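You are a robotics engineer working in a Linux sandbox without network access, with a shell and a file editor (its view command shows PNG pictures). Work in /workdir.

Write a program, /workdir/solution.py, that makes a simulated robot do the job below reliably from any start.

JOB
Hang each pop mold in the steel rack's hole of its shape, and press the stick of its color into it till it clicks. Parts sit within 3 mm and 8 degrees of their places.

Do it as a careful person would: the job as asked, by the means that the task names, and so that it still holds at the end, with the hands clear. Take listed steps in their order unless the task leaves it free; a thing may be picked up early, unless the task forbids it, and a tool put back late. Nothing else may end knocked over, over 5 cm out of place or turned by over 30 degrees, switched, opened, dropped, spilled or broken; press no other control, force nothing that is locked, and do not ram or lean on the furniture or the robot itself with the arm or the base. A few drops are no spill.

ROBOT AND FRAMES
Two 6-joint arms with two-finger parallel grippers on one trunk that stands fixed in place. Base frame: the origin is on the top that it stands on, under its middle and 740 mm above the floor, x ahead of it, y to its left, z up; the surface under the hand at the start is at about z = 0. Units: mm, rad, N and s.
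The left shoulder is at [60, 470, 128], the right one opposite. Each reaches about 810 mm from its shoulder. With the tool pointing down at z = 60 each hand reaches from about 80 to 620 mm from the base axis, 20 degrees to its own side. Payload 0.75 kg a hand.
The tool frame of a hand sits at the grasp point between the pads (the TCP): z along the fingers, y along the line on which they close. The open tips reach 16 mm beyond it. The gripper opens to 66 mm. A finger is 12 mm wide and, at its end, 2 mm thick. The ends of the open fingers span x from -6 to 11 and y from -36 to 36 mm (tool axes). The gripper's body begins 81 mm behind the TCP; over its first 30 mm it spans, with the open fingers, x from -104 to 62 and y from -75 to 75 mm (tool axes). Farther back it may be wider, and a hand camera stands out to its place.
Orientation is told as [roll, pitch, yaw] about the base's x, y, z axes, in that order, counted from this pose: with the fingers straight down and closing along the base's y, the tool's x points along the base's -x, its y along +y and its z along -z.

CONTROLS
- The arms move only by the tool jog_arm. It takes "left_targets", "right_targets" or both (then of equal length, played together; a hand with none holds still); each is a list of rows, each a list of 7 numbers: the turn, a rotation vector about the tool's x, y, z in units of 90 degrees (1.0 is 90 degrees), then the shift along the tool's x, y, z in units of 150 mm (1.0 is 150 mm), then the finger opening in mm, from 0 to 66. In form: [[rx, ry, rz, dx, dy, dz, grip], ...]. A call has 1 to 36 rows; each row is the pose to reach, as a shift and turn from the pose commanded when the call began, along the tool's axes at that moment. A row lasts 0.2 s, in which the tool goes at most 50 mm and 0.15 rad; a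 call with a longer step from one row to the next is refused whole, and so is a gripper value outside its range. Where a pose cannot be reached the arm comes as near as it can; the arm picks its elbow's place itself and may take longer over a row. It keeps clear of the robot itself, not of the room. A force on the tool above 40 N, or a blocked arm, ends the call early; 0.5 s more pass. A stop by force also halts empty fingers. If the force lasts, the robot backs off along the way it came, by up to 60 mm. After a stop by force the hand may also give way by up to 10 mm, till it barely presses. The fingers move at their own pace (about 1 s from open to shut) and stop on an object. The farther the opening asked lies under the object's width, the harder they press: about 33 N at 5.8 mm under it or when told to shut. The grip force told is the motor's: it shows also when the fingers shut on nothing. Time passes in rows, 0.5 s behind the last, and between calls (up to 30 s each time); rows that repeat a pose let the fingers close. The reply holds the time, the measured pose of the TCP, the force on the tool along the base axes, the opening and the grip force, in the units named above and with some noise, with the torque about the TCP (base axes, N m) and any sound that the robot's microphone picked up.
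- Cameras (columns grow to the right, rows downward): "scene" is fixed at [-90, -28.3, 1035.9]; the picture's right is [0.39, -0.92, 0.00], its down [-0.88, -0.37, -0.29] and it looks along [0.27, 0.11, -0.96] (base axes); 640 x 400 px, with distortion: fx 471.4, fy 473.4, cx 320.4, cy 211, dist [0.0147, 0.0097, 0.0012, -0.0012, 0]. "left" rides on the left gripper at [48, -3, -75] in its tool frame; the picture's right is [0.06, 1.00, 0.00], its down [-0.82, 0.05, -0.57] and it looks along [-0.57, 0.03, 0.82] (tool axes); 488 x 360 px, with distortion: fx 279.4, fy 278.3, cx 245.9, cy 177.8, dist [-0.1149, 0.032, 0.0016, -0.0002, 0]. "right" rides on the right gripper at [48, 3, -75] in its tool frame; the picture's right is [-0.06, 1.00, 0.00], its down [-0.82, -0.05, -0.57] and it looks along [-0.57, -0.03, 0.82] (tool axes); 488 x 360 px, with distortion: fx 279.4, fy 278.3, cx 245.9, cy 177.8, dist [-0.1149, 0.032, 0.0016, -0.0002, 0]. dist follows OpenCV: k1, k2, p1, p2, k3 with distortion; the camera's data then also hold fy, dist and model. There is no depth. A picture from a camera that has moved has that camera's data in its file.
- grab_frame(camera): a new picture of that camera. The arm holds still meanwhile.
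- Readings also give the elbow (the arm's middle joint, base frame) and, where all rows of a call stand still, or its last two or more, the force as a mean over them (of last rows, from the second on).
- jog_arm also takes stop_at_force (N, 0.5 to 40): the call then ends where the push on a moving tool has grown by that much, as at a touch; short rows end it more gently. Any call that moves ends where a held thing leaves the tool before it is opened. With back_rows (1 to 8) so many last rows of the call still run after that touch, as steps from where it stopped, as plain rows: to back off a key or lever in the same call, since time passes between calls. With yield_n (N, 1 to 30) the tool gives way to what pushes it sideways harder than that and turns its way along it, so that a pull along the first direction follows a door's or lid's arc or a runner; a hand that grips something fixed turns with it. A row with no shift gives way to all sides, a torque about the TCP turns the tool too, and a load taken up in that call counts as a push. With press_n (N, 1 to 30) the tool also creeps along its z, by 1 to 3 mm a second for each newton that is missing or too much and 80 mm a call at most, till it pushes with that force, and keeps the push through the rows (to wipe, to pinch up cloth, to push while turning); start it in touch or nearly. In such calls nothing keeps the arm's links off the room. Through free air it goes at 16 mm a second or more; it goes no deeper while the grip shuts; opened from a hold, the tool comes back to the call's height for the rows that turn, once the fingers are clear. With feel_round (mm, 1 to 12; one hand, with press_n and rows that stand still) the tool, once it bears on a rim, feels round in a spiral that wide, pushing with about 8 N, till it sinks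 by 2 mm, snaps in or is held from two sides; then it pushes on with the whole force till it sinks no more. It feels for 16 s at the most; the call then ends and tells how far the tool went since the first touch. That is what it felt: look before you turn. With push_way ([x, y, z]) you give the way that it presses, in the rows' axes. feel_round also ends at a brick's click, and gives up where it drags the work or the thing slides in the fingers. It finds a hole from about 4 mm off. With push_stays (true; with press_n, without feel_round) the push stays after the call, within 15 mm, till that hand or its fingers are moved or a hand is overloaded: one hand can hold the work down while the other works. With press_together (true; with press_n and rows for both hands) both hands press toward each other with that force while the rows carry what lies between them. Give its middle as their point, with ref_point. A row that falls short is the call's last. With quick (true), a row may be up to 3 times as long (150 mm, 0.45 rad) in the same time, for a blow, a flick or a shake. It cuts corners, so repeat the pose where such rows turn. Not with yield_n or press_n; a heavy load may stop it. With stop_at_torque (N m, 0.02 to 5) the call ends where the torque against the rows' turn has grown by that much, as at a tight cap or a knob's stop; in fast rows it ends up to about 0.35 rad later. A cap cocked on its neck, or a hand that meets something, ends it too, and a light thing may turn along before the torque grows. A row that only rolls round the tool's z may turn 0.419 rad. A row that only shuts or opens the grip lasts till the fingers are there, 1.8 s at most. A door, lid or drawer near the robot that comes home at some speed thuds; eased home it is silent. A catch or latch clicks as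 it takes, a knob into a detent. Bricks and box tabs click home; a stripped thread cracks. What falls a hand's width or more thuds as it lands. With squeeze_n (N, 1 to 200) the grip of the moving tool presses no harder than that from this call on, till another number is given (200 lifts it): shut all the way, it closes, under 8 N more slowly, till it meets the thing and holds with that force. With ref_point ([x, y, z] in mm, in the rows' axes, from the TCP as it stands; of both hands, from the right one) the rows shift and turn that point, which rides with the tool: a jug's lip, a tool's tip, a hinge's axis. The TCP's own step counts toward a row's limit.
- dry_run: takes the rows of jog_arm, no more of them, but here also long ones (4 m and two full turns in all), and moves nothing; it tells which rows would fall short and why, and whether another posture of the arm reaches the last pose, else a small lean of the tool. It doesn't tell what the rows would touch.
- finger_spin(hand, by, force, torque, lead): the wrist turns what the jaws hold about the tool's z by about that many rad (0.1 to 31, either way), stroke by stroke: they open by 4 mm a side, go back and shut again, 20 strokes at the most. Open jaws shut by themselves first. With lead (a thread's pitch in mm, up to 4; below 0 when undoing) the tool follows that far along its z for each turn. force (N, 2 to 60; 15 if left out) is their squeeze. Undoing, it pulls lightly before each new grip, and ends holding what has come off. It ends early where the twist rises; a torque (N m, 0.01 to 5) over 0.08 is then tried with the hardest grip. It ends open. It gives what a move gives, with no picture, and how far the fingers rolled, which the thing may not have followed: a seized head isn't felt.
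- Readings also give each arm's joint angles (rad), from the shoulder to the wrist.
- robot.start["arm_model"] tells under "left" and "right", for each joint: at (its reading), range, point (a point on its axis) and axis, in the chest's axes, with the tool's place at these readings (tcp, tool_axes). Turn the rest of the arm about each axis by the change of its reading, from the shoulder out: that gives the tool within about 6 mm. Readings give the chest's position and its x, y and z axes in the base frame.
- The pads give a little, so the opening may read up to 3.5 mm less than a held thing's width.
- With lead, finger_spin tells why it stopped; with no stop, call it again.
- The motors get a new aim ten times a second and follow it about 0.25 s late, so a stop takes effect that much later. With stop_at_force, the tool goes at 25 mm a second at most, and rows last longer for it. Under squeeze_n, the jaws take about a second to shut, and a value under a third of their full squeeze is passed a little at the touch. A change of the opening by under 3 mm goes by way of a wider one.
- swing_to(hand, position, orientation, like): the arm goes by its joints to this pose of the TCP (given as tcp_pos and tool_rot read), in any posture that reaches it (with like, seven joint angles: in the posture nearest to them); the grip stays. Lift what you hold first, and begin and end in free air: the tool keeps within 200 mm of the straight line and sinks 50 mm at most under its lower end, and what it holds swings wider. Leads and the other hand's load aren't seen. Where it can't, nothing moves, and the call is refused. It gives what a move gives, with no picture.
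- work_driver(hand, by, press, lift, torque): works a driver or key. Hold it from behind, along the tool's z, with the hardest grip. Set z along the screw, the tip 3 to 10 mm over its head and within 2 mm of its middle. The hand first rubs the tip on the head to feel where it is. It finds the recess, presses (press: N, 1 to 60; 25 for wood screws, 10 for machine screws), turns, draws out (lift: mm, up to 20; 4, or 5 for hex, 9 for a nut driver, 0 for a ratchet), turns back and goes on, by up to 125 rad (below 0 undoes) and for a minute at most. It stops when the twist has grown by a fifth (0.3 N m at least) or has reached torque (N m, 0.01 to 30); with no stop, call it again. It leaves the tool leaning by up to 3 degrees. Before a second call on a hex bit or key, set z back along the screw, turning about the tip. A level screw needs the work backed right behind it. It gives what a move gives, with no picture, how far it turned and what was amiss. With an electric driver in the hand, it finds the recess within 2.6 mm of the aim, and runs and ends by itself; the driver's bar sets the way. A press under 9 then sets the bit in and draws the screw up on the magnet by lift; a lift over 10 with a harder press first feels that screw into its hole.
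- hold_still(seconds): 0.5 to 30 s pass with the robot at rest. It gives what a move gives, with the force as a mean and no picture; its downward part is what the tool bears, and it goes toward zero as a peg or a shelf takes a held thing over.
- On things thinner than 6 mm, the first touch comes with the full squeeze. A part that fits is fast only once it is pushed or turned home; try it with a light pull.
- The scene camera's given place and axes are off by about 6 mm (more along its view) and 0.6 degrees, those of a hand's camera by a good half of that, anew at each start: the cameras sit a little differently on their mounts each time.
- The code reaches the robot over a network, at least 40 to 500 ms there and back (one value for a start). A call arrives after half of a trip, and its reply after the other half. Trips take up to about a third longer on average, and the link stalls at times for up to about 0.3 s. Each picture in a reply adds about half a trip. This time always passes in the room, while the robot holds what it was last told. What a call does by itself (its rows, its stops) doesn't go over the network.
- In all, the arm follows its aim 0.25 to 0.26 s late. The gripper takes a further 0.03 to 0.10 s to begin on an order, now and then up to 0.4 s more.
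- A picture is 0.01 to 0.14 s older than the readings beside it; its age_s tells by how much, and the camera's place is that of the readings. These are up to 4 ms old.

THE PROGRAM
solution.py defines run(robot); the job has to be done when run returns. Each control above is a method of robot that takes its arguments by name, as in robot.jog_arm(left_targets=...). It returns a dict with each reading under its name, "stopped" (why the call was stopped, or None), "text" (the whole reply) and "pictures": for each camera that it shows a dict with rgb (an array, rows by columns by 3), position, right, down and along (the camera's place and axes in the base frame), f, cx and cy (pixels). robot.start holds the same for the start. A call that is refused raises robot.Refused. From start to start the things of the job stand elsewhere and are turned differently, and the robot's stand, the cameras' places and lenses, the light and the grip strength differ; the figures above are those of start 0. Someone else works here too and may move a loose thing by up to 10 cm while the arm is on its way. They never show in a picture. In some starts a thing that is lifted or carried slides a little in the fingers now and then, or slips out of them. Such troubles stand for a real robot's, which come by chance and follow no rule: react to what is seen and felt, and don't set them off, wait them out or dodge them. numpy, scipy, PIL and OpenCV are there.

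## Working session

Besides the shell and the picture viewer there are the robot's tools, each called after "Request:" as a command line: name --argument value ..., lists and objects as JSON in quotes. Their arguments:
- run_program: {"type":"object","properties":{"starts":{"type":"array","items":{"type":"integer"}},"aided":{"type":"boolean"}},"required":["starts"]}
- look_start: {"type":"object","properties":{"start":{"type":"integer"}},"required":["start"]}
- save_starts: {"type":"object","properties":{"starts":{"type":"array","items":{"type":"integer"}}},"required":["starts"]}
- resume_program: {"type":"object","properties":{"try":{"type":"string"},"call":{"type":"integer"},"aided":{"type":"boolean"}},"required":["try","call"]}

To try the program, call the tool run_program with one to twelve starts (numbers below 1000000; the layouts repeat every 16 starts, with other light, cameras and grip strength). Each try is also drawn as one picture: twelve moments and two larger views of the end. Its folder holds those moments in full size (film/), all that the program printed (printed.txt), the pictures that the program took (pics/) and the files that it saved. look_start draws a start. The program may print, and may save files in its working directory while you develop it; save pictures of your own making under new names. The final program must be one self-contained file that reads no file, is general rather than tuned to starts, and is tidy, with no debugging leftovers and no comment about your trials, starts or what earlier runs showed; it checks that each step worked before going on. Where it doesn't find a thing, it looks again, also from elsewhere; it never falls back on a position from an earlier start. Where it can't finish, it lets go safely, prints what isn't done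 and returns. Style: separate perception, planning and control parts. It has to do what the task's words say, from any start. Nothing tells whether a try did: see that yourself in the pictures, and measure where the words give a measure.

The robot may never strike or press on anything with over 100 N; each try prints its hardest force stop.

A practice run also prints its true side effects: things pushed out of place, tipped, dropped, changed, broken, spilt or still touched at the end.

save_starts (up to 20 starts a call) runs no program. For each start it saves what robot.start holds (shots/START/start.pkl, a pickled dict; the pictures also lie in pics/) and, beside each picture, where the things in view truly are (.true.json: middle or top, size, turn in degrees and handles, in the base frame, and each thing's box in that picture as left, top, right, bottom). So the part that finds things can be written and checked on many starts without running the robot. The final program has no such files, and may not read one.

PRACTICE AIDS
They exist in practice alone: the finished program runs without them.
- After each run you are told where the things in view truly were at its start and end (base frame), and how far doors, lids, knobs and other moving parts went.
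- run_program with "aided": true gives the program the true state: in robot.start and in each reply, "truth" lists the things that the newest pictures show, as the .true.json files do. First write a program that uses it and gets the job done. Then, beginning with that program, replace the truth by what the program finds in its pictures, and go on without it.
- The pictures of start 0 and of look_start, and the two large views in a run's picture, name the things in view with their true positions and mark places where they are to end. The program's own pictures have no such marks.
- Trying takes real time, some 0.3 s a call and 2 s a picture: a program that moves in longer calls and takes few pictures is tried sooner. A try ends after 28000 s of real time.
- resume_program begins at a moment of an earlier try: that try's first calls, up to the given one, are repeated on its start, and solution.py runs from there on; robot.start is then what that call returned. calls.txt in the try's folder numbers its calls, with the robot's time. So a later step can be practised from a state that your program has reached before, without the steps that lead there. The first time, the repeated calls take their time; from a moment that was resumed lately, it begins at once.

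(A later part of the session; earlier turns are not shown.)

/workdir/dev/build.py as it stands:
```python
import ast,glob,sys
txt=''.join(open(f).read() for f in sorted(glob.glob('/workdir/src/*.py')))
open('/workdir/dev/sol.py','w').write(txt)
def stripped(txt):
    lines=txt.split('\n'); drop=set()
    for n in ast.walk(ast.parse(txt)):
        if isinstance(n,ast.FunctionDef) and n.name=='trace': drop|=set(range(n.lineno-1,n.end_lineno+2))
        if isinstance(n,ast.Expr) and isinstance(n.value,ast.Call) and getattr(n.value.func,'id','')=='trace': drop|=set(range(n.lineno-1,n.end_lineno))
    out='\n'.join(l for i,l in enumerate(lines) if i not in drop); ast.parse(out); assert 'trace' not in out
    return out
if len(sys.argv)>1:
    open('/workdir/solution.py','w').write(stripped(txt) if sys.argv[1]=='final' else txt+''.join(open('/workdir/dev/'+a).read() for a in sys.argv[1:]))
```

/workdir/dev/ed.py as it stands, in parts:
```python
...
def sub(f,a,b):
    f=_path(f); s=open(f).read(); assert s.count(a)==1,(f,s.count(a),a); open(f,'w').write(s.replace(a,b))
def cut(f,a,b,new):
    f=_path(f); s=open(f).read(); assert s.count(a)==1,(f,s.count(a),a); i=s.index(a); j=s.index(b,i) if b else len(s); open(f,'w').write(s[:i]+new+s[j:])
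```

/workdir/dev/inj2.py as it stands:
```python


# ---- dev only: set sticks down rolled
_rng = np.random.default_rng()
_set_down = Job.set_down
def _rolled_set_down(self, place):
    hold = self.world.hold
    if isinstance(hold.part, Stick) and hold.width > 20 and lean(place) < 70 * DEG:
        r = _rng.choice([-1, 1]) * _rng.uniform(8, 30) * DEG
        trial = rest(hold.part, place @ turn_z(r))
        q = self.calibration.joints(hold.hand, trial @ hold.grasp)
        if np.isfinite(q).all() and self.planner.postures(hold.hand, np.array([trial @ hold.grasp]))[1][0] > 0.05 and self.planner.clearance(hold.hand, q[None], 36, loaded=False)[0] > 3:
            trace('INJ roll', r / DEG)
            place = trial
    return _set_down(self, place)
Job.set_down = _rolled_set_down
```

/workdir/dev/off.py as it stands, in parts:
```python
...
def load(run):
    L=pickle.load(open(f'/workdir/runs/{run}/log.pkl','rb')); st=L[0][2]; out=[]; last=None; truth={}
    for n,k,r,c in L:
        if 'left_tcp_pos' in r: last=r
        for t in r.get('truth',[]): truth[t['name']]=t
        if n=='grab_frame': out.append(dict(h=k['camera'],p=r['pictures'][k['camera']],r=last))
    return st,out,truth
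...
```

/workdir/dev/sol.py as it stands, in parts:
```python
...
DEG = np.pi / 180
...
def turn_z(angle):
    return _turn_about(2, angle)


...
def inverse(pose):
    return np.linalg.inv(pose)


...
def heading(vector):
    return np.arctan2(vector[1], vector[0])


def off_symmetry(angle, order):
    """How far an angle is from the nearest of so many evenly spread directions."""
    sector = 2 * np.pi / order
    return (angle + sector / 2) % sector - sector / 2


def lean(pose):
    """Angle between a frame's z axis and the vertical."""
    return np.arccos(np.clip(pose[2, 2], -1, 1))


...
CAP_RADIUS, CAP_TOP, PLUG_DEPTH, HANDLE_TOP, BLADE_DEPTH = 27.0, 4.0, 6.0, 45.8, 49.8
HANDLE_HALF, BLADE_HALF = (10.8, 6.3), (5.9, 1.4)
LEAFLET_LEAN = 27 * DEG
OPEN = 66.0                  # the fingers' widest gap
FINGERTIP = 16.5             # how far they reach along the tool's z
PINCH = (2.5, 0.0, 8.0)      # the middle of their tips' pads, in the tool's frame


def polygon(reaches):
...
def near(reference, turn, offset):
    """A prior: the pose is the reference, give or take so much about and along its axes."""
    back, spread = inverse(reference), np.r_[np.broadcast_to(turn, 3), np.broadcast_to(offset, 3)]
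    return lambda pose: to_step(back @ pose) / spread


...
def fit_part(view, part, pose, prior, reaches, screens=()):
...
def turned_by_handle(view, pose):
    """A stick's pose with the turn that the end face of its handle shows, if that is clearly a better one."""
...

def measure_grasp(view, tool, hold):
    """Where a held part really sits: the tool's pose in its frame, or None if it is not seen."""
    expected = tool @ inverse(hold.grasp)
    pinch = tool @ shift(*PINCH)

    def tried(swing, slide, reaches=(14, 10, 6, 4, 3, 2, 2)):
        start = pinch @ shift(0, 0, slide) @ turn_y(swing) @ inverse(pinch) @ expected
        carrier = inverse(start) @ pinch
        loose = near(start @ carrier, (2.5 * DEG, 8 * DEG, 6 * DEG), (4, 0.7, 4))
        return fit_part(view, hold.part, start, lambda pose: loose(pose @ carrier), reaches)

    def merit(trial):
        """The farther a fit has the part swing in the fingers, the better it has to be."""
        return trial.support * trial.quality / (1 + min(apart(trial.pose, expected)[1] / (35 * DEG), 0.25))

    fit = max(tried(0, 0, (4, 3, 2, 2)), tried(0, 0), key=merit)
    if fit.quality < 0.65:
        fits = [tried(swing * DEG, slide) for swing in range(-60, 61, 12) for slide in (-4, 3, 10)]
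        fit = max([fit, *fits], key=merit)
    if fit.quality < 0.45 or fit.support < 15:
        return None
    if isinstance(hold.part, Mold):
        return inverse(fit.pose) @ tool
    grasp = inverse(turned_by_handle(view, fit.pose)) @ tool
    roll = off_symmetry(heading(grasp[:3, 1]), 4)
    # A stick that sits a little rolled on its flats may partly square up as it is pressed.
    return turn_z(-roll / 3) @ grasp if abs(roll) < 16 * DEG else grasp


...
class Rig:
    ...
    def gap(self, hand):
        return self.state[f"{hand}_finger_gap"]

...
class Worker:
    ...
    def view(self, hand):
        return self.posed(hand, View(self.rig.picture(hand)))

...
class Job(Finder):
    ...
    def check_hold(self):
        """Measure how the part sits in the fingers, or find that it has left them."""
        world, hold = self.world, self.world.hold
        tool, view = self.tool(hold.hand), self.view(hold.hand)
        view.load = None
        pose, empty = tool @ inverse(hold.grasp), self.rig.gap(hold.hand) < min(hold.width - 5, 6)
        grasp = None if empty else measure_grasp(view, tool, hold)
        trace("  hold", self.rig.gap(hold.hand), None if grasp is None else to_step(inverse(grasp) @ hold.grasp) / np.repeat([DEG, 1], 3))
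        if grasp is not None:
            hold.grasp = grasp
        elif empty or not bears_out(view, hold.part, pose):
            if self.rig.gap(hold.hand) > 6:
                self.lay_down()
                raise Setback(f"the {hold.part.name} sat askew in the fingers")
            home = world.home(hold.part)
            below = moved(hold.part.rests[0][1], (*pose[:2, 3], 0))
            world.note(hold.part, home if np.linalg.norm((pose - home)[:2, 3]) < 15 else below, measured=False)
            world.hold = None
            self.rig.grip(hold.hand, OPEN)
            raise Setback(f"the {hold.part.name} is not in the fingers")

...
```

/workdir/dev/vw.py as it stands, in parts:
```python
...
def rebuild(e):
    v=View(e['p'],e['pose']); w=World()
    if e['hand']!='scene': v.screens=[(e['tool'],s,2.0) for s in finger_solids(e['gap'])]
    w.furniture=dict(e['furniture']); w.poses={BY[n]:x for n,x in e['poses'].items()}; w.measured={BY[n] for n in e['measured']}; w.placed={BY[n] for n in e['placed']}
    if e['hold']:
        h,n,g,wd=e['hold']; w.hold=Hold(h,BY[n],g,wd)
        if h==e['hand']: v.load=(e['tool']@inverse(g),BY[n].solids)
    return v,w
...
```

```bash
cd /workdir/dev; cat ed.py; cat > e_roll.py <<'EOF'
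from ed import *
sub('b_shapes', '''PINCH = (2.5, 0.0, 8.0)      # the middle of their tips' pads, in the tool's frame
''', '''PINCH = (2.5, 0.0, 8.0)      # the middle of their tips' pads, in the tool's frame
PAD_GIVE = 0.65              # by how much their gap reads under the width that they hold
''')
sub('b_shapes', '''HANDLE_HALF, BLADE_HALF = (10.8, 6.3), (5.9, 1.4)
''', '''HANDLE_HALF, HANDLE_ROUNDING, BLADE_HALF = (10.8, 6.3), 1.2, (5.9, 1.4)
''')
sub('e_parts', '''def measure_grasp(view, tool, hold):
''', '''def measure_grasp(view, tool, hold, gap):
''')
sub('e_parts', '''    if isinstance(hold.part, Mold):
        return inverse(fit.pose) @ tool
    grasp = inverse(turned_by_handle(view, fit.pose)) @ tool
    roll = off_symmetry(heading(grasp[:3, 1]), 4)
    # A stick that sits a little rolled on its flats may partly square up as it is pressed.
    return turn_z(-roll / 3) @ grasp if abs(roll) < 16 * DEG else grasp
''', '''    by_handle = isinstance(hold.part, Stick) and hold.width / 2 in HANDLE_HALF
    return inverse(rolled_in_fingers(view, tool, hold, gap, fit.pose) if by_handle else fit.pose) @ tool


def rolled_in_fingers(view, tool, hold, gap, pose):
    """The pose of a stick that is held by its handle, with its roll put right.

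    Fingers square up a handle that they hold the narrow way. The wide way it can stay rolled between
    two of its corners: then their gap tells by how much, and the picture which way round.
    """
    wide = hold.width / 2 == HANDLE_HALF[0]
    corner = np.subtract(HANDLE_HALF, HANDLE_ROUNDING)
    reach = (gap + PAD_GIVE) / 2 - HANDLE_ROUNDING
    size = np.arctan2(corner[1], corner[0]) - np.arccos(min(reach / np.hypot(*corner), 1))
    rolled = wide and size > 3 * DEG
    pose = turned_by_handle(view, pose) if rolled else pose
    roll = off_symmetry(heading((inverse(pose) @ tool)[:3, 1]) + (0 if wide else np.pi / 2), 2)
    if not rolled:
        return pose @ turn_z(roll)
    if abs(roll) > 20 * DEG:
        return pose

    def merit(way):
        start = pose @ turn_z(roll + way * max(size, 8 * DEG))
        fit = fit_part(view, hold.part, start, near(start, (2 * DEG, 2 * DEG, 0.3 * DEG), 1.5), (4, 3, 2, 2))
        return fit.support * fit.quality

    lasting = size if size > 16 * DEG else 0.7 * size        # a slight roll may square up as the stick is pressed
    return pose @ turn_z(roll + max((-1, 1), key=merit) * lasting)
''')
sub('i_job', '''        tool, view = self.tool(hold.hand), self.view(hold.hand)
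        view.load = None
        pose, empty = tool @ inverse(hold.grasp), self.rig.gap(hold.hand) < min(hold.width - 5, 6)
        grasp = None if empty else measure_grasp(view, tool, hold)
''', '''        tool, view, gap = self.tool(hold.hand), self.view(hold.hand), self.rig.gap(hold.hand)
        view.load = None
        pose, empty = tool @ inverse(hold.grasp), gap < min(hold.width - 5, 6)
        grasp = None if empty else measure_grasp(view, tool, hold, gap)
''')
sub('i_job', '''            if self.rig.gap(hold.hand) > 6:
''', '''            if gap > 6:
''')
EOF
python3 e_roll.py; python3 build.py; grep -n "def off_symmetry" -A4 ../src/a_geometry.py; grep -n "def heading" -A4 ../src/a_geometry.py
cat > ro8.py <<'EOF'
from vw import *
import sol
errs=[]
for b in ('011','014','015','016','019'):
  H=pickle.load(open(f'holds_{b}.pkl','rb'))
  for i,e in enumerate(H):
    if 'stick' in e['hold'][1] and lean(e['hold'][2])>133*DEG and e['truth'] and e['truth']['tilt']<8 and e['hold'][3]/2 in HANDLE_HALF:
        tool=e['tool']; wide=e['hold'][3]>20
        rel=(e['truth']['yaw']-heading(tool[:3,1])/DEG+(90 if wide else 0))%180-90
        if e['gap']<21.3 and abs(rel)<4: errs.append(abs(rel)); continue
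        first=H[i-1] if H[i-1]['run']==e['run'] and e['n']-H[i-1]['n']<14 and H[i-1]['hold'][1]==e['hold'][1] and H[i-1]['hold'][3]==e['hold'][3] else None
        seq=[first,e] if first else [e]; g=seq[0]['hold'][2]; out=[]
        for s in seq:
            v,w=rebuild(s); v.load=None; w.hold.grasp=g
            n=measure_grasp(v,s['tool'],w.hold,s['gap'])
            g=g if n is None else n
            out.append(None if n is None else round(-off_symmetry(heading(g[:3,1])+(0 if wide else np.pi/2),2)/DEG))
        print(b,e['run'],e['n'],e['hold'][1][:3],'gap',e['gap'],'true %3d'%round(rel),out)
print(len(errs))
EOF
python3 ro8.py
```

```text
import glob
def _path(f): return f if '/' in f else glob.glob('/workdir/src/'+f+'*')[0]
def sub(f,a,b):
    f=_path(f); s=open(f).read(); assert s.count(a)==1,(f,s.count(a),a); open(f,'w').write(s.replace(a,b))
def cut(f,a,b,new):
    f=_path(f); s=open(f).read(); assert s.count(a)==1,(f,s.count(a),a); i=s.index(a); j=s.index(b,i) if b else len(s); open(f,'w').write(s[:i]+new+s[j:])
105:def off_symmetry(angle, order):
106-    """How far an angle is from the nearest of so many evenly spread directions."""
107-    sector = 2 * np.pi / order
108-    return (angle + sector / 2) % sector - sector / 2
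109-
101:def heading(vector):
102-    return np.arctan2(vector[1], vector[0])
103-
104-
105-def off_symmetry(angle, order):
011 18 462 ora gap 21.9 true   7 [4, 4]
011 22 499 ora gap 22.3 true   9 [6]
011 22 505 ora gap 22.2 true   9 [6, 6]
011 26 408 red gap 22.4 true  -8 [-7, -7]
011 31 463 red gap 21.3 true  -1 [0, 0]
011 31 560 ora gap 22.2 true -10 [-6, -6]
014 23 484 gre gap 21.1 true  -4 [0, 0]
014 25 391 red gap 22.4 true -45 [-38]
014 25 396 red gap 22.4 true -45 [-38, -45]
014 28 636 yel gap 21.3 true   1 [0, 0]
014 30 637 gre gap 22.3 true  10 [6, 6]
014 38 521 ora gap 22.2 true   9 [6]
014 38 527 ora gap 22.2 true  10 [6, 6]
015 40 299 pur gap 22.3 true -47 [-45, -42]
015 44 530 gre gap 21.4 true   5 [3, 0]
015 54 493 ora gap 22.5 true   9 [7]
015 54 498 ora gap 22.2 true   8 [7, 6]
015 57 578 gre gap 21.4 true  -3 [-5, 0]
015 58 336 pur gap 21.3 true   0 [0, 0]
016 54 539 ora gap 22.1 true   8 [5]
016 54 544 ora gap 22.1 true   8 [5, 5]
016 58 350 pur gap 21.3 true   1 [0, 0]
016 58 650 yel gap 22.3 true   9 [7, 6]
019 01 319 pur gap 22.0 true   8 [5, 5]
019 01 462 ora gap 22.1 true   9 [5, 5]
019 01 559 gre gap 21.9 true  -8 [-4, -4]
019 01 762 yel gap 23.7 true  28 [28, 29]
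019 02 374 pur gap 22.4 true  -8 [-7, -7]
019 02 448 red gap 22.1 true  -8 [-6, -5]
019 02 523 ora gap 21.8 true  -7 [-4, -4]
019 02 637 yel gap 21.9 true   8 [4, 4]
019 03 389 pur gap 21.5 true  -8 [-3, -2]
019 03 461 red gap 22.2 true  -8 [-6, -6]
019 04 342 red gap 21.0 true  -4 [0]
019 04 572 yel gap 23.6 true -28 [-28, -25]
019 05 333 pur gap 23.5 true  26 [29, 27]
019 05 766 yel gap 24.0 true -27 [-28, -25]
019 08 463 ora gap 21.6 true  -6 [-3, -3]
019 08 641 yel gap 21.6 true   6 [3, 3]
240
```

```bash
cd /workdir/dev; cat > e_roll2.py <<'EOF'
from ed import *
cut('e_parts', '    corner = np.subtract(HANDLE_HALF, HANDLE_ROUNDING)\n', '    def merit(way):', '''    corner = np.subtract(HANDLE_HALF, HANDLE_ROUNDING)
    off_diagonal = np.arccos(min(((gap + PAD_GIVE) / 2 - HANDLE_ROUNDING) / np.hypot(*corner), 1))
    size, beyond = heading(corner) - off_diagonal, heading(corner) + off_diagonal
    rolled = wide and size > 3 * DEG
    pose = turned_by_handle(view, pose) if rolled else pose
    roll = off_symmetry(heading((inverse(pose) @ tool)[:3, 1]) + (0 if wide else np.pi / 2), 2)
    if not rolled:
        return pose @ turn_z(roll)
    if abs(abs(roll) - beyond) < 12 * DEG:
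        return pose

''')
EOF
python3 e_roll2.py; python3 build.py dbg.py inj2.py; python3 ro8.py | awk '{print}' | grep -E "true +-?[0-9]{2} "
```

```text
011 31 560 ora gap 22.2 true -10 [-6, -6]
014 25 391 red gap 22.4 true -45 [-38]
014 25 396 red gap 22.4 true -45 [-38, -45]
014 30 637 gre gap 22.3 true  10 [6, 6]
014 38 527 ora gap 22.2 true  10 [6, 6]
015 40 299 pur gap 22.3 true -47 [-45, -42]
019 01 762 yel gap 23.7 true  28 [28, 29]
019 04 572 yel gap 23.6 true -28 [-28, -25]
019 05 333 pur gap 23.5 true  26 [29, 27]
019 05 766 yel gap 24.0 true -27 [-28, -25]
```

Request:
run_program --starts '[1001,1002,1004,1005,1006,1007,1010,1011]' --aided true

```text
start 1001: the program ran to its end; ended at 2293 s after 2011 calls; force stops 0; side effects: none; picture: runs/020_start1001/film.png
truly, at the start (base frame, mm): steel mold rack middle [239.0, -45.0, 36.0], turned 11.0 degrees; red pop mold middle [25.0, 290.0, 41.0], turned 102.0 degrees; yellow pop mold middle [31.0, 213.0, 41.0], turned -101.0 degrees; green pop mold middle [443.0, 240.0, 41.0], turned 154.0 degrees; purple pop mold middle [288.0, 302.0, 41.0], turned -54.0 degrees; orange pop mold middle [394.0, 108.0, 41.0], turned -60.0 degrees; red pop stick middle [151.0, -213.0, 56.0], turned 41.0 degrees; yellow pop stick middle [392.0, -317.0, 27.0], turned -6.0 degrees; green pop stick middle [203.0, -404.0, 23.0], turned -34.0 degrees; purple pop stick middle [114.0, -254.0, 27.0], turned -92.0 degrees; orange pop stick middle [487.0, -177.0, 27.0], turned 92.0 degrees; drying block middle [219.0, -241.0, 26.0], turned -90.0 degrees; ice pop leaflet middle [641.0, -85.0, 133.0], turned -86.0 degrees
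truly, at the end (base frame, mm): steel mold rack middle [239.0, -44.0, 36.0], turned 10.0 degrees; red pop mold middle [176.0, -55.0, 49.0], turned -127.0 degrees; yellow pop mold middle [365.0, -20.0, 49.0], turned 100.0 degrees; green pop mold middle [302.0, -31.0, 49.0], turned -171.0 degrees; purple pop mold middle [113.0, -66.0, 49.0], turned -109.0 degrees; orange pop mold middle [239.0, -43.0, 49.0], turned -50.0 degrees; red pop stick middle [176.0, -55.0, 88.0], turned 11.0 degrees; yellow pop stick middle [365.0, -20.0, 88.0], turned 8.0 degrees; green pop stick middle [302.0, -31.0, 88.0], turned -168.0 degrees; purple pop stick middle [113.0, -66.0, 88.0], turned 7.0 degrees; orange pop stick middle [239.0, -43.0, 88.0], turned -167.0 degrees; drying block middle [219.0, -241.0, 26.0], turned -90.0 degrees

start 1002: the program ran to its end; ended at 1363 s after 615 calls; force stops 0; side effects: none; picture: runs/020_start1002/film.png
truly, at the start (base frame, mm): steel mold rack middle [337.0, -18.0, 36.0], turned -93.0 degrees; red pop mold middle [211.0, -97.0, 41.0], turned -33.0 degrees; yellow pop mold middle [308.0, 208.0, 41.0], turned 63.0 degrees; green pop mold middle [223.0, 57.0, 41.0], turned -141.0 degrees; purple pop mold middle [272.0, 314.0, 41.0], turned -4.0 degrees; orange pop mold middle [448.0, 214.0, 41.0], turned 134.0 degrees; red pop stick middle [112.0, -201.0, 27.0], turned -19.0 degrees; yellow pop stick middle [403.0, -329.0, 23.0], turned -41.0 degrees; green pop stick middle [277.0, -239.0, 57.0], turned -90.0 degrees; purple pop stick middle [389.0, -441.0, 27.0], turned -58.0 degrees; orange pop stick middle [27.0, -233.0, 27.0], turned -48.0 degrees; drying block middle [245.0, -305.0, 26.0], turned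 -90.0 degrees; ice pop leaflet middle [538.0, -77.0, 133.0], turned -95.0 degrees
truly, at the end (base frame, mm): steel mold rack middle [337.0, -18.0, 36.0], turned -93.0 degrees; red pop mold middle [340.0, 45.0, 49.0], turned 71.0 degrees; yellow pop mold middle [330.0, -145.0, 49.0], turned -3.0 degrees; green pop mold middle [333.0, -82.0, 49.0], turned -93.0 degrees; purple pop mold middle [344.0, 109.0, 49.0], turned 27.0 degrees; orange pop mold middle [338.0, -18.0, 49.0], turned 87.0 degrees; red pop stick middle [340.0, 45.0, 88.0], turned 85.0 degrees; yellow pop stick middle [330.0, -145.0, 88.0], turned -94.0 degrees; green pop stick middle [333.0, -82.0, 88.0], turned -93.0 degrees; purple pop stick middle [344.0, 109.0, 88.0], turned -94.0 degrees; orange pop stick middle [338.0, -18.0, 88.0], turned -94.0 degrees; drying block middle [245.0, -305.0, 26.0], turned -90.0 degrees

start 1004: the program ran to its end; ended at 1362 s after 675 calls; force stops 0; side effects: none; picture: runs/020_start1004/film.png
truly, at the start (base frame, mm): steel mold rack middle [291.0, 55.0, 36.0], turned 179.0 degrees; red pop mold middle [176.0, 307.0, 41.0], turned -46.0 degrees; yellow pop mold middle [263.0, 173.0, 41.0], turned 47.0 degrees; green pop mold middle [306.0, 471.0, 41.0], turned 125.0 degrees; purple pop mold middle [317.0, 256.0, 41.0], turned -93.0 degrees; orange pop mold middle [208.0, 382.0, 21.0], turned -96.0 degrees; red pop stick middle [65.0, -273.0, 56.0], turned -25.0 degrees; yellow pop stick middle [343.0, -147.0, 27.0], turned 42.0 degrees; green pop stick middle [44.0, -121.0, 27.0], turned -57.0 degrees; purple pop stick middle [386.0, -271.0, 27.0], turned 76.0 degrees; orange pop stick middle [373.0, -202.0, 27.0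], turned -55.0 degrees; ice pop leaflet middle [617.0, 89.0, 133.0], turned -81.0 degrees; drying block middle [136.0, -254.0, 26.0], turned -101.0 degrees
truly, at the end (base frame, mm): steel mold rack middle [291.0, 55.0, 36.0], turned 179.0 degrees; red pop mold middle [355.0, 54.0, 49.0], turned -137.0 degrees; purple pop mold middle [419.0, 54.0, 49.0], turned -60.0 degrees; orange pop mold middle [291.0, 56.0, 49.0], turned -60.0 degrees; red pop stick middle [355.0, 54.0, 88.0], turned -178.0 degrees; yellow pop stick middle [163.0, 58.0, 88.0], turned 180.0 degrees; green pop stick middle [228.0, 57.0, 88.0], turned 178.0 degrees; purple pop stick middle [419.0, 54.0, 88.0], turned 179.0 degrees; orange pop stick middle [291.0, 56.0, 88.0], turned -1.0 degrees; drying block middle [136.0, -254.0, 26.0], turned -101.0 degrees

start 1005: the program ran to its end; ended at 1357 s after 766 calls; force stops 0; side effects: none; picture: runs/020_start1005/film.png
truly, at the start (base frame, mm): steel mold rack middle [235.0, 100.0, 36.0], turned -90.0 degrees; red pop mold middle [414.0, 365.0, 41.0], turned 69.0 degrees; yellow pop mold middle [135.0, 294.0, 41.0], turned -173.0 degrees; green pop mold middle [37.0, 96.0, 41.0], turned -176.0 degrees; purple pop mold middle [420.0, 253.0, 41.0], turned -21.0 degrees; orange pop mold middle [192.0, 405.0, 41.0], turned 127.0 degrees; red pop stick middle [159.0, -139.0, 27.0], turned -157.0 degrees; yellow pop stick middle [240.0, -360.0, 27.0], turned 170.0 degrees; green pop stick middle [52.0, -96.0, 27.0], turned 31.0 degrees; purple pop stick middle [327.0, -81.0, 27.0], turned 81.0 degrees; orange pop stick middle [324.0, 0.0, 27.0], turned 133.0 degrees; drying block middle [245.0, -205.0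, 26.0], turned -90.0 degrees; ice pop leaflet middle [594.0, 162.0, 133.0], turned -98.0 degrees
truly, at the end (base frame, mm): steel mold rack middle [235.0, 100.0, 36.0], turned -90.0 degrees; yellow pop mold middle [235.0, -29.0, 49.0], turned 0.0 degrees; green pop mold middle [235.0, 35.0, 49.0], turned 90.0 degrees; red pop stick middle [235.0, 164.0, 88.0], turned 95.0 degrees; yellow pop stick middle [235.0, -29.0, 88.0], turned 89.0 degrees; green pop stick middle [235.0, 35.0, 88.0], turned 90.0 degrees; purple pop stick middle [236.0, 228.0, 88.0], turned 90.0 degrees; orange pop stick middle [235.0, 99.0, 88.0], turned 89.0 degrees; drying block middle [245.0, -205.0, 26.0], turned -90.0 degrees

start 1006: the program ran to its end; ended at 1262 s after 706 calls; force stops 0; side effects: none; picture: runs/020_start1006/film.png
truly, at the start (base frame, mm): steel mold rack middle [197.0, -64.0, 36.0], turned 79.0 degrees; red pop mold middle [107.0, 236.0, 41.0], turned 143.0 degrees; yellow pop mold middle [387.0, -109.0, 41.0], turned 43.0 degrees; green pop mold middle [275.0, 252.0, 41.0], turned 122.0 degrees; purple pop mold middle [429.0, 202.0, 41.0], turned -4.0 degrees; orange pop mold middle [169.0, 340.0, 41.0], turned -20.0 degrees; red pop stick middle [96.0, -199.0, 27.0], turned 152.0 degrees; yellow pop stick middle [489.0, -564.0, 27.0], turned -98.0 degrees; green pop stick middle [357.0, -409.0, 27.0], turned 171.0 degrees; purple pop stick middle [310.0, -521.0, 27.0], turned -64.0 degrees; orange pop stick middle [413.0, -321.0, 27.0], turned -82.0 degrees; pop bag carton middle [670.0, 390.0, 85.0], turned -97.0 degrees; drying block middle [245.0, -405.0, 26.0], turned -90.0 degrees
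truly, at the end (base frame, mm): steel mold rack middle [197.0, -64.0, 36.0], turned 79.0 degrees; red pop mold middle [185.0, -126.0, 49.0], turned -63.0 degrees; yellow pop mold middle [221.0, 62.0, 49.0], turned 82.0 degrees; green pop mold middle [210.0, -2.0, 49.0], turned 78.0 degrees; purple pop mold middle [172.0, -189.0, 49.0], turned -160.0 degrees; orange pop mold middle [197.0, -63.0, 49.0], turned 79.0 degrees; red pop stick middle [185.0, -126.0, 88.0], turned 78.0 degrees; yellow pop stick middle [221.0, 62.0, 88.0], turned -100.0 degrees; green pop stick middle [210.0, -2.0, 88.0], turned -99.0 degrees; purple pop stick middle [172.0, -189.0, 88.0], turned -98.0 degrees; orange pop stick middle [197.0, -63.0, 88.0], turned 75.0 degrees; drying block middle [245.0, -405.0, 26.0], turned -90.0 degrees

start 1007: the program ran to its end; ended at 1466 s after 706 calls; force stops 0; side effects: none; picture: runs/020_start1007/film.png
truly, at the start (base frame, mm): steel mold rack middle [227.0, -17.0, 36.0], turned -90.0 degrees; red pop mold middle [59.0, 255.0, 41.0], turned 83.0 degrees; yellow pop mold middle [261.0, 217.0, 41.0], turned 102.0 degrees; green pop mold middle [346.0, 325.0, 41.0], turned 56.0 degrees; purple pop mold middle [354.0, 160.0, 41.0], turned 151.0 degrees; orange pop mold middle [239.0, 511.0, 41.0], turned -119.0 degrees; red pop stick middle [430.0, -190.0, 27.0], turned 154.0 degrees; yellow pop stick middle [282.0, -465.0, 27.0], turned 106.0 degrees; green pop stick middle [410.0, -34.0, 27.0], turned 82.0 degrees; purple pop stick middle [153.0, -143.0, 27.0], turned -154.0 degrees; orange pop stick middle [456.0, -85.0, 27.0], turned 80.0 degrees; drying block middle [245.0, -305.0, 26.0], turned -90.0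 degrees; ice pop leaflet middle [599.0, -86.0, 133.0], turned -103.0 degrees
truly, at the end (base frame, mm): steel mold rack middle [227.0, -17.0, 36.0], turned -90.0 degrees; red pop mold middle [227.0, 47.0, 49.0], turned 95.0 degrees; yellow pop mold middle [227.0, -145.0, 49.0], turned -89.0 degrees; green pop mold middle [227.0, -80.0, 49.0], turned 90.0 degrees; purple pop mold middle [227.0, 110.0, 49.0], turned 150.0 degrees; orange pop mold middle [227.0, -17.0, 49.0], turned 150.0 degrees; red pop stick middle [227.0, 47.0, 88.0], turned -88.0 degrees; yellow pop stick middle [227.0, -145.0, 88.0], turned 90.0 degrees; green pop stick middle [227.0, -80.0, 88.0], turned 90.0 degrees; purple pop stick middle [227.0, 110.0, 88.0], turned 87.0 degrees; orange pop stick middle [227.0, -17.0, 88.0], turned 91.0 degrees; drying block middle [245.0, -305.0, 26.0], turned -90.0 degrees

start 1010: the program ran to its end; ended at 1485 s after 652 calls; force stops 0; side effects: none; picture: runs/020_start1010/film.png
truly, at the start (base frame, mm): steel mold rack middle [244.0, 42.0, 36.0], turned -93.0 degrees; red pop mold middle [354.0, 30.0, 41.0], turned -60.0 degrees; yellow pop mold middle [141.0, 269.0, 41.0], turned -103.0 degrees; green pop mold middle [114.0, 104.0, 41.0], turned 115.0 degrees; purple pop mold middle [282.0, 359.0, 41.0], turned -72.0 degrees; orange pop mold middle [397.0, 191.0, 41.0], turned -180.0 degrees; red pop stick middle [117.0, -218.0, 27.0], turned -67.0 degrees; yellow pop stick middle [262.0, -455.0, 27.0], turned -115.0 degrees; green pop stick middle [410.0, -313.0, 27.0], turned -16.0 degrees; purple pop stick middle [150.0, -169.0, 27.0], turned 81.0 degrees; orange pop stick middle [388.0, -22.0, 27.0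], turned 32.0 degrees; drying block middle [250.0, -266.0, 26.0], turned -92.0 degrees; ice pop leaflet middle [629.0, -52.0, 133.0], turned -91.0 degrees
truly, at the end (base frame, mm): steel mold rack middle [244.0, 42.0, 36.0], turned -93.0 degrees; red pop mold middle [246.0, 107.0, 49.0], turned 151.0 degrees; yellow pop mold middle [238.0, -85.0, 49.0], turned 87.0 degrees; green pop mold middle [241.0, -22.0, 49.0], turned -94.0 degrees; purple pop mold middle [251.0, 170.0, 49.0], turned -92.0 degrees; orange pop mold middle [244.0, 41.0, 49.0], turned 147.0 degrees; red pop stick middle [246.0, 107.0, 88.0], turned 86.0 degrees; yellow pop stick middle [238.0, -85.0, 88.0], turned -93.0 degrees; green pop stick middle [241.0, -22.0, 88.0], turned -93.0 degrees; purple pop stick middle [251.0, 170.0, 88.0], turned 88.0 degrees; orange pop stick middle [244.0, 41.0, 88.0], turned -92.0 degrees; drying block middle [250.0, -266.0, 26.0], turned -92.0 degrees

start 1011: the program ran to its end; ended at 1422 s after 685 calls; force stops 0; side effects: none; picture: runs/020_start1011/film.png
truly, at the start (base frame, mm): steel mold rack middle [261.0, 98.0, 36.0], turned -85.0 degrees; red pop mold middle [142.0, 159.0, 41.0], turned 88.0 degrees; yellow pop mold middle [368.0, 556.0, 41.0], turned 77.0 degrees; green pop mold middle [245.0, 515.0, 41.0], turned 52.0 degrees; purple pop mold middle [412.0, 218.0, 41.0], turned -35.0 degrees; orange pop mold middle [273.0, 361.0, 41.0], turned -12.0 degrees; red pop stick middle [420.0, -436.0, 27.0], turned -159.0 degrees; yellow pop stick middle [383.0, -123.0, 27.0], turned 5.0 degrees; green pop stick middle [24.0, -256.0, 27.0], turned 77.0 degrees; purple pop stick middle [92.0, 13.0, 27.0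], turned 20.0 degrees; orange pop stick middle [339.0, -27.0, 27.0], turned -62.0 degrees; drying block middle [245.0, -205.0, 26.0], turned -90.0 degrees; ice pop leaflet middle [612.0, 191.0, 133.0], turned -101.0 degrees
truly, at the end (base frame, mm): steel mold rack middle [261.0, 98.0, 36.0], turned -85.0 degrees; red pop mold middle [256.0, 161.0, 49.0], turned 110.0 degrees; yellow pop mold middle [273.0, -29.0, 49.0], turned 5.0 degrees; green pop mold middle [266.0, 34.0, 49.0], turned -85.0 degrees; purple pop mold middle [251.0, 225.0, 49.0], turned -84.0 degrees; orange pop mold middle [261.0, 97.0, 49.0], turned -25.0 degrees; red pop stick middle [256.0, 161.0, 88.0], turned -85.0 degrees; yellow pop stick middle [273.0, -29.0, 88.0], turned -89.0 degrees; green pop stick middle [266.0, 34.0, 88.0], turned 96.0 degrees; purple pop stick middle [251.0, 225.0, 88.0], turned -85.0 degrees; orange pop stick middle [261.0, 97.0, 88.0], turned -82.0 degrees; drying block middle [245.0, -205.0, 26.0], turned -90.0 degrees
```

```bash
cd /workdir; grep -v -E "^[0-9]+ (dry|cal )|adv|press|eased|last look|home seen" runs/020_start1001/say.txt | sed -n '45,200p' | cut -c1-130; grep -c dry runs/020_start1001/say.txt; grep -h SETBACK runs/020*/say.txt | cut -c1-140
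```

```text
265 found purple stick right [ 446.  -164.2   26.1] 116
267 pick purple stick right slant 20 tilt 96 21.6 to [ 445.  -165.    23.9] 63 False
277   gripped 21.1
279   hold 21.1 [-0.2  1.1 -1.5  0.4  0.3  0.5]
280 put purple stick [ 445.  -165.    23.9] False
282   hold 21.1 [ 0.   0.   0.1 -0.1 -0.   0.3]
282 INJ roll 21.94
292 found purple stick right [ 442.1 -165.5   22.8] 65
294 pick purple stick right slant 45 tilt 20 21.6 to [118.5 -66.1  94.2] 0 True
305   gripped 23.8
307   hold 23.8 [ -8.5  -1.2 -26.7   0.9   1.   -0.5]
308 put purple stick [118.5 -66.1  94.2] True
312   hold 23.8 [-1.1  0.7 -2.1 -0.  -0.2  0. ]
321 HEARD/STOP snap None
327 seated purple stick right [1.4 0.2 0.  2.5]
329 found red stick right [ 156.4 -213.3   59.4] 5
331 pick red stick right slant 5 tilt 0 12.6 to [182.2 -54.9  92.8] 0 True
342   gripped 10.6
344   hold 10.6 [ 0.4 -0.3  0.   0.4  0.2  0.8]
345 put red stick [182.2 -54.9  92.8] True
349   hold 10.6 [-0.   1.   0.  -0.8  0.2  1. ]
358 HEARD/STOP snap None
364 seated red stick right [0.9 0.8 0.  2.5]
367 not found orange stick [454.9  47.9  26. ]
371 found orange stick right [ 505.4 -166.5   23.4] 63
373 pick orange stick right slant 9 tilt 72 21.6 to [  40.  -210.    23.9] 63 False
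385   gripped 21.5
387   hold 21.5 [-2.4 -0.7 -0.1 -0.4 -0.3 -0.5]
388 put orange stick [  40.  -210.    23.9] False
391   hold 21.5 [-0.1 -0.  -0.2  0.   0.1 -0.3]
391 INJ roll 8.54
400 found orange stick right [  39.2 -208.6   23.9] 63
402 pick orange stick right slant 43 tilt 20 21.6 to [243.5 -42.6  91.9] 0 True
413   gripped 22.3
415   hold 22.3 [-2.4 -0.3 -5.8 -0.1  0.3 -0. ]
416 put orange stick [243.5 -42.6  91.9] True
420   hold 22.1 [ 0.3 -0.5  1.   0.1 -0.1 -0.2]
431 HEARD/STOP snap None
437 seated orange stick right [2.9 3.  0.  3.8]
439 found green stick right [ 206.9 -405.5   23.6] 64
459 pick green stick right slant 20 tilt 84 21.6 to [  40.  -210.    23.9] 63 False
469   gripped 22.1
471   hold 22.1 [-5.1  0.3  0.5  0.5 -0.7 -0.4]
472 put green stick [  40.  -210.    23.9] False
475   hold 21.8 [ 1.5  0.4 -0.5 -0.2  0.3 -0.1]
475 INJ roll -22.35
485 found green stick right [  40.2 -204.5   23.6] 64
487 pick green stick right slant 44 tilt 20 21.6 to [306.9 -30.9  91.6] 0 True
499   gripped 21.7
501   hold 21.7 [ 0.9 -0.8  3.1  0.1  0.2  0.4]
510 put green stick [  40.  -210.    23.9] False
512   hold 21.9 [ 0.4 -0.   0.9  0.   0.   0. ]
512 INJ roll -20.84
522 found green stick right [  42.3 -206.4   24.2] 64
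1172 SETBACK green stick Impasse('there is no way to take the green stick')
1174 found yellow stick right [ 397.4 -314.7   25.2] 118
1176 pick yellow stick right slant 22 tilt 96 21.6 to [ 385.  -240.    23.9] 63 False
1186   gripped 20.8
1188   hold 20.8 [ 0.  -0.1  0.4  0.8  0.2 -0.5]
1189 put yellow stick [ 385.  -240.    23.9] False
1191   hold 20.8 [-0.   0.2 -0.   0.1  0.1  0.1]
1191 INJ roll 21.88
1204 found yellow stick right [ 384.5 -243.2   23.4] 66
1206 pick yellow stick right slant 46 tilt 20 21.6 to [369.8 -20.9  91.7] 0 True
1218   gripped 23.5
1220   hold 23.5 [ -9.1  -0.2 -26.5  -0.6   0.8  -0.6]
1221 put yellow stick [369.8 -20.9  91.7] True
1226   hold 23.5 [-0.3 -1.8 -0.8  0.2  0.  -0.3]
1242 HEARD/STOP snap None
1248 seated yellow stick right [1.1 1.  0.  6.4]
1250 seated purple stick right [ 2.5  2.6  0.  10.2]
1252 seated red stick right [0.9 3.6 0.  2.8]
1254 seated orange stick right [3.8 3.7 0.  1. ]
1257 seated green mold left [4.  0.2 0.  2.6]
1260 seated yellow stick right [4.2 1.2 0.  0.5]
1262 found green stick right [  41.5 -206.6   23.4] 63
1264 pick green stick right slant 43 tilt 20 21.6 to [306.3 -30.3  90.9] 0 True
1273   gripped 22.0
1275   hold 22.0 [ 2.2 -0.3  4.1 -0.9  0.3  0.5]
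1285 put green stick [  55.  -225.    23.9] False
1287   hold 22.0 [ 0.  -0.1 -0.   0.   0.   0. ]
1287 INJ roll 14.14
1296 found green stick right [  55.  -225.2   24.2] 63
1946 SETBACK green stick Impasse('there is no way to take the green stick')
1948 seated purple stick right [2.5 0.7 0.  5.2]
1950 seated red stick right [3.3 2.9 0.1 1.8]
1952 seated orange stick right [3.8 3.5 0.  1.7]
1955 seated green mold left [2.8 0.1 0.  1.4]
1958 seated yellow stick right [2.3 1.4 0.  0.1]
1960 found green stick right [  55.  -225.2   23.6] 63
1962 pick green stick right slant 43 tilt 20 21.6 to [306.5 -30.3  90.7] 0 True
1971   gripped 20.8
1973   hold 20.8 [-0.2 -0.3  0.1  1.5  0.2 -0. ]
1974 put green stick [306.5 -30.3  90.7] True
1978   hold 21.1 [ 0.1 -0.5 -0.   0.   0.  -0.2]
1992 HEARD/STOP snap None
1998 seated green stick right [0.4 1.1 0.  0.2]
2000 seated purple stick right [3.9 2.7 0.  7.1]
2002 seated red stick right [4.4 4.5 0.  4. ]
2004 seated orange stick right [2.2 0.5 0.  0.3]
2006 seated green stick right [0.7 1.3 0.  0.2]
2008 seated yellow stick right [2.4 0.5 0.  0.3]
2011 real 3005 cpu 112 sim 2292.8 placed 10
544
1172 SETBACK green stick Impasse('there is no way to take the green stick')
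1946 SETBACK green stick Impasse('there is no way to take the green stick')
173 SETBACK green mold Setback('the green mold is no longer in front of the fingers')
296 SETBACK purple stick Setback('the purple stick has moved')
```

```bash
cd /workdir; awk '$1>=485 && $1<=560' runs/020_start1001/say.txt | cut -c1-230 | head -40; grep -n "def allows" -A32 src/h_control.py; sed -n 1,60p src/h_control.py
```

```text
485 found green stick right [  40.2 -204.5   23.6] 64
487 pick green stick right slant 44 tilt 20 21.6 to [306.9 -30.9  91.6] 0 True
490   last look [ 0.3 -0.2  2.7 -0.4 -0.7  0.2]
495     adv -0.96 [ 0.8  0.3 -0.6] 0.92
497     adv 1.33 [ 0.3 -0.   0.6] 0.46
499   gripped 21.7
501   hold 21.7 [ 0.9 -0.8  3.1  0.1  0.2  0.4]
502 dry right hand would fall short: row 6, 7, 8, 9, 10, 11, 12, 13, 14, 15, 16, 17, 18 (row 6: the arm would meet the robot's body; short by 12.0 mm and 0.07 rad; another postur
503 dry right hand would fall short: row 6, 7, 8, 9, 10, 11, 12, 13, 14, 15, 16, 17, 18 (row 6: the arm would meet the robot's body; short by 12.0 mm and 0.07 rad; another postur
504 dry right hand would fall short: row 5, 6, 7, 8, 9, 10, 11, 12, 13, 14, 15, 16, 17, 18 (row 5: the arm would meet the robot's body; short by 11.0 mm and 0.122 rad; another po
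505 dry right hand would fall short: row 4, 5, 6, 7, 8, 9, 10, 11, 12, 13, 14, 15, 16, 17, 18 (row 4: the arm would meet the robot's body; short by 5.0 mm and 0.0 rad; another po
506 dry right hand would fall short: row 5, 6, 7, 8, 9, 10, 11, 12, 13, 14, 15, 16, 17, 18 (row 5: the arm would meet the robot's body; short by 14.0 mm and 0.017 rad; another po
507 dry right hand would fall short: row 5, 6, 7, 8, 9, 10, 11, 12, 13, 14, 15, 16, 17, 18 (row 5: the arm would meet the robot's body; short by 7.0 mm and 0.07 rad; another post
508 dry right hand would fall short: row 4, 5, 6, 7, 8, 9, 10, 11, 12, 13, 14, 15, 16, 17, 18 (row 4: the arm would meet the robot's body; short by 12.0 mm and 0.122 rad; another
509 dry right hand would fall short: row 5, 6, 7, 8, 9, 10, 11, 12, 13, 14, 15, 16, 17, 18 (row 5: the arm would meet the robot's body; short by 31.0 mm and 0.105 rad; another po
510 put green stick [  40.  -210.    23.9] False
512   hold 21.9 [ 0.4 -0.   0.9  0.   0.   0. ]
512 INJ roll -20.84
514     adv -0.02 [ 1.3 -0.8  0.1] 1.53
515     adv -0.06 [-0.3  0.1 -0. ] 0.36
517     adv -0.36 [-0.7 -0.2 -0. ] 0.7
522 found green stick right [  42.3 -206.4   24.2] 64
524 dry right hand would fall short: row 5, 6, 7, 8, 9, 10, 11, 12, 13, 14, 15, 16, 17, 18 (row 5: the arm would meet the robot's body; short by 16.0 mm and 0.07 rad; another pos
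526 dry right hand would fall short: row 5, 6, 7, 8, 9, 10, 11, 12, 13, 14, 15, 16, 17, 18 (row 5: the arm would meet the robot's body; short by 16.0 mm and 0.07 rad; another pos
529 dry right hand would fall short: row 5, 6, 7, 8, 9, 10, 11, 12, 13, 14, 15, 16, 17, 18 (row 5: the arm would meet the robot's body; short by 11.0 mm and 0.052 rad; another po
531 dry right hand would fall short: row 5, 6, 7, 8, 9, 10, 11, 12, 13, 14, 15, 16, 17, 18 (row 5: the arm would meet the robot's body; short by 11.0 mm and 0.052 rad; another po
534 dry right hand would fall short: row 3, 4, 5, 6, 7, 8, 9, 10, 11, 12, 13, 14, 15, 16, 17, 18 (row 3: the arm would meet the robot's body; short by 7.0 mm and 0.105 rad; anoth
536 dry right hand would fall short: row 3, 4, 5, 6, 7, 8, 9, 10, 11, 12, 13, 14, 15, 16, 17, 18 (row 3: the arm would meet the robot's body; short by 7.0 mm and 0.105 rad; anoth
539 dry right hand would fall short: row 3, 4, 5, 6, 7, 8, 9, 10, 11, 12, 13, 14, 15, 16, 17, 18 (row 3: the arm would meet the robot's body; short by 8.0 mm and 0.122 rad; anoth
541 dry right hand would fall short: row 3, 4, 5, 6, 7, 8, 9, 10, 11, 12, 13, 14, 15, 16, 17, 18 (row 3: the arm would meet the robot's body; short by 8.0 mm and 0.122 rad; anoth
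544 dry right hand would fall short: row 3, 4, 5, 6, 7, 8, 9, 10, 11, 12, 13, 14, 15, 16, 17, 18 (row 3: the arm would meet the robot's body; short by 6.0 mm and 0.087 rad; anoth
546 dry right hand would fall short: row 3, 4, 5, 6, 7, 8, 9, 10, 11, 12, 13, 14, 15, 16, 17, 18 (row 3: the arm would meet the robot's body; short by 6.0 mm and 0.087 rad; anoth
549 dry right hand would fall short: row 5, 6, 7, 8, 9, 10, 11, 12, 13, 14, 15, 16, 17, 18 (row 5: the arm would meet the robot's body; short by 7.0 mm and 0.035 rad; another pos
551 dry right hand would fall short: row 5, 6, 7, 8, 9, 10, 11, 12, 13, 14, 15, 16, 17, 18 (row 5: the arm would meet the robot's body; short by 7.0 mm and 0.035 rad; another pos
554 dry right hand would fall short: row 3, 4, 5, 6, 7, 8, 9, 10, 11, 12, 13, 14, 15, 16, 17, 18 (row 3: the arm would meet the robot's body; short by 4.0 mm and 0.052 rad; anoth
556 dry right hand would fall short: row 3, 4, 5, 6, 7, 8, 9, 10, 11, 12, 13, 14, 15, 16, 17, 18 (row 3: the arm would meet the robot's body; short by 4.0 mm and 0.052 rad; anoth
559 dry right hand would fall short: row 6, 7, 8, 9, 10, 11, 12, 13, 14, 15, 16, 17, 18 (row 6: the arm would meet the robot's body; short by 20.0 mm and 0.122 rad; another postu
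75:    def allows(self, hand, postures):
76-        """Whether the robot lets the arm come by these postures to the last one, so near its own body."""
77-        way = np.vstack([np.linspace(self.joints(hand), postures[0], 16)[1:-1], postures])
78-        changes = inverse(self.read(hand)) @ self.arms[hand].tool(way)
79-        try:
80-            verdict = self.robot.dry_run(**self.rows(hand, changes))["text"]
81-        except self.robot.Refused:
82-            return True
83-        return not ("body" in verdict and f" {len(way)} (" in verdict)
84-
85-    def play(self, hand, postures):
86-        """Go through postures, one a row."""
87-        arm, start = self.arms[hand], self.joints(hand)
88-        reach = np.linalg.norm((arm.tool(postures[-1])[:3, 3] - arm.shoulder)[:2])
89-        lead, aims, stiction = np.zeros(6), [], self.STICTION + self.STICTION_PER_REACH * reach
90-        for step, posture in zip(np.diff([start, *postures], axis=0), postures):
91-            lead = np.where(np.abs(step) * len(postures) > 5e-4, np.sign(step) * stiction, lead)
92-            aims.append(posture + lead)
93-        tools = arm.tool(np.array([start, *aims, aims[-1], aims[-1], postures[-1]]))
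94-        reply = self.jog(hand, inverse(tools[0]) @ tools[1:])
95-        if reply["stopped"]:
96-            raise Setback(f"the {hand} arm was stopped: {reply['stopped']}")
97-        if "leant on" in reply["text"]:
98-            raise Setback(f"the {hand} arm touched something")
99-
100-    def marks(self, hand, q):
101-        """Where points round the fingertips are, scaled so that a difference's norm is a mean distance.
102-
103-        Height counts half: parts are taken and put from above.
104-        """
105-        return (carry(self.arms[hand].tool(q), self.MARKS) * (0.5, 0.5, 0.25)).reshape(*q.shape[:-1], -1)
106-
107-    def miss(self, hand, goal):


# =====================================================================================
# Control: moving the soft arms
# =====================================================================================

class Setback(Exception):
    """A step did not work out. The job looks again and tries anew."""


class Impasse(Setback):
    """A step cannot be done as things stand. The job turns to another part first."""


class Rig:
    """The robot's controls, in terms of postures.

    The joints stick until their aim is some way ahead. So each move leads every joint by that
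    much, and takes the lead back once the joint is there. A joint that has moved comes to rest a
    little off at random, so fine corrections move as few joints as will do.
    """

    STICTION = np.array([4.7, 0.0, 6.5, 1.3, 1.3, 3.2]) * 1e-3
    STICTION_PER_REACH = np.array([0, 2.2e-5, 0, 0, 0, 0])
    SCATTER = 2.5e-3
    JOINT_CHOICES = np.array(list(itertools.product((0, 1), repeat=6)))[1:]
    MARKS = np.array([[0, 0, 0], [0, 0, 60], [25, 0, 30], [-25, 0, 30]], float)
    ROWS = 25

    def __init__(self, robot):
        self.robot, self.state = robot, robot.start
        chest = np.array(self.state["chest position"], float)
        self.arms = {hand: Kinematics(self.state["arm_model"][hand], chest) for hand in HANDS}
        self.opening = {hand: OPEN for hand in HANDS}
        self.clicked = False         # whether a click was heard since this was last reset

    def read(self, hand):
        """The tool's pose as the motors tell it."""
        roll, pitch, yaw = self.state[f"{hand}_tool_rot"]
        return shift(*self.state[f"{hand}_tcp_pos"]) @ turn_z(yaw) @ turn_y(pitch) @ turn_x(roll) @ DOWN

    def joints(self, hand):
        """The joint readings; those reckoned from the tool's pose are the finer ones."""
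        coarse = np.array(self.state[f"{hand}_joint angles"])[Kinematics.JOINTS]
        fine = self.arms[hand].solve(self.read(hand))
        return fine if (np.abs(fine - coarse) < 0.05).all() else coarse

    def gap(self, hand):
        return self.state[f"{hand}_finger_gap"]

    def listen(self, reply):
        self.clicked |= any(word in str(reply.get("heard")) for word in ("snap", "click"))
        return reply

    def picture(self, camera):
        return self.listen(self.robot.grab_frame(camera=camera))["pictures"][camera]

    def rows(self, hand, changes):
        """The robot's rows for changes of the tool's pose, with no jump where they pass a half turn."""
        steps = np.array([to_step(change) for change in changes])
```

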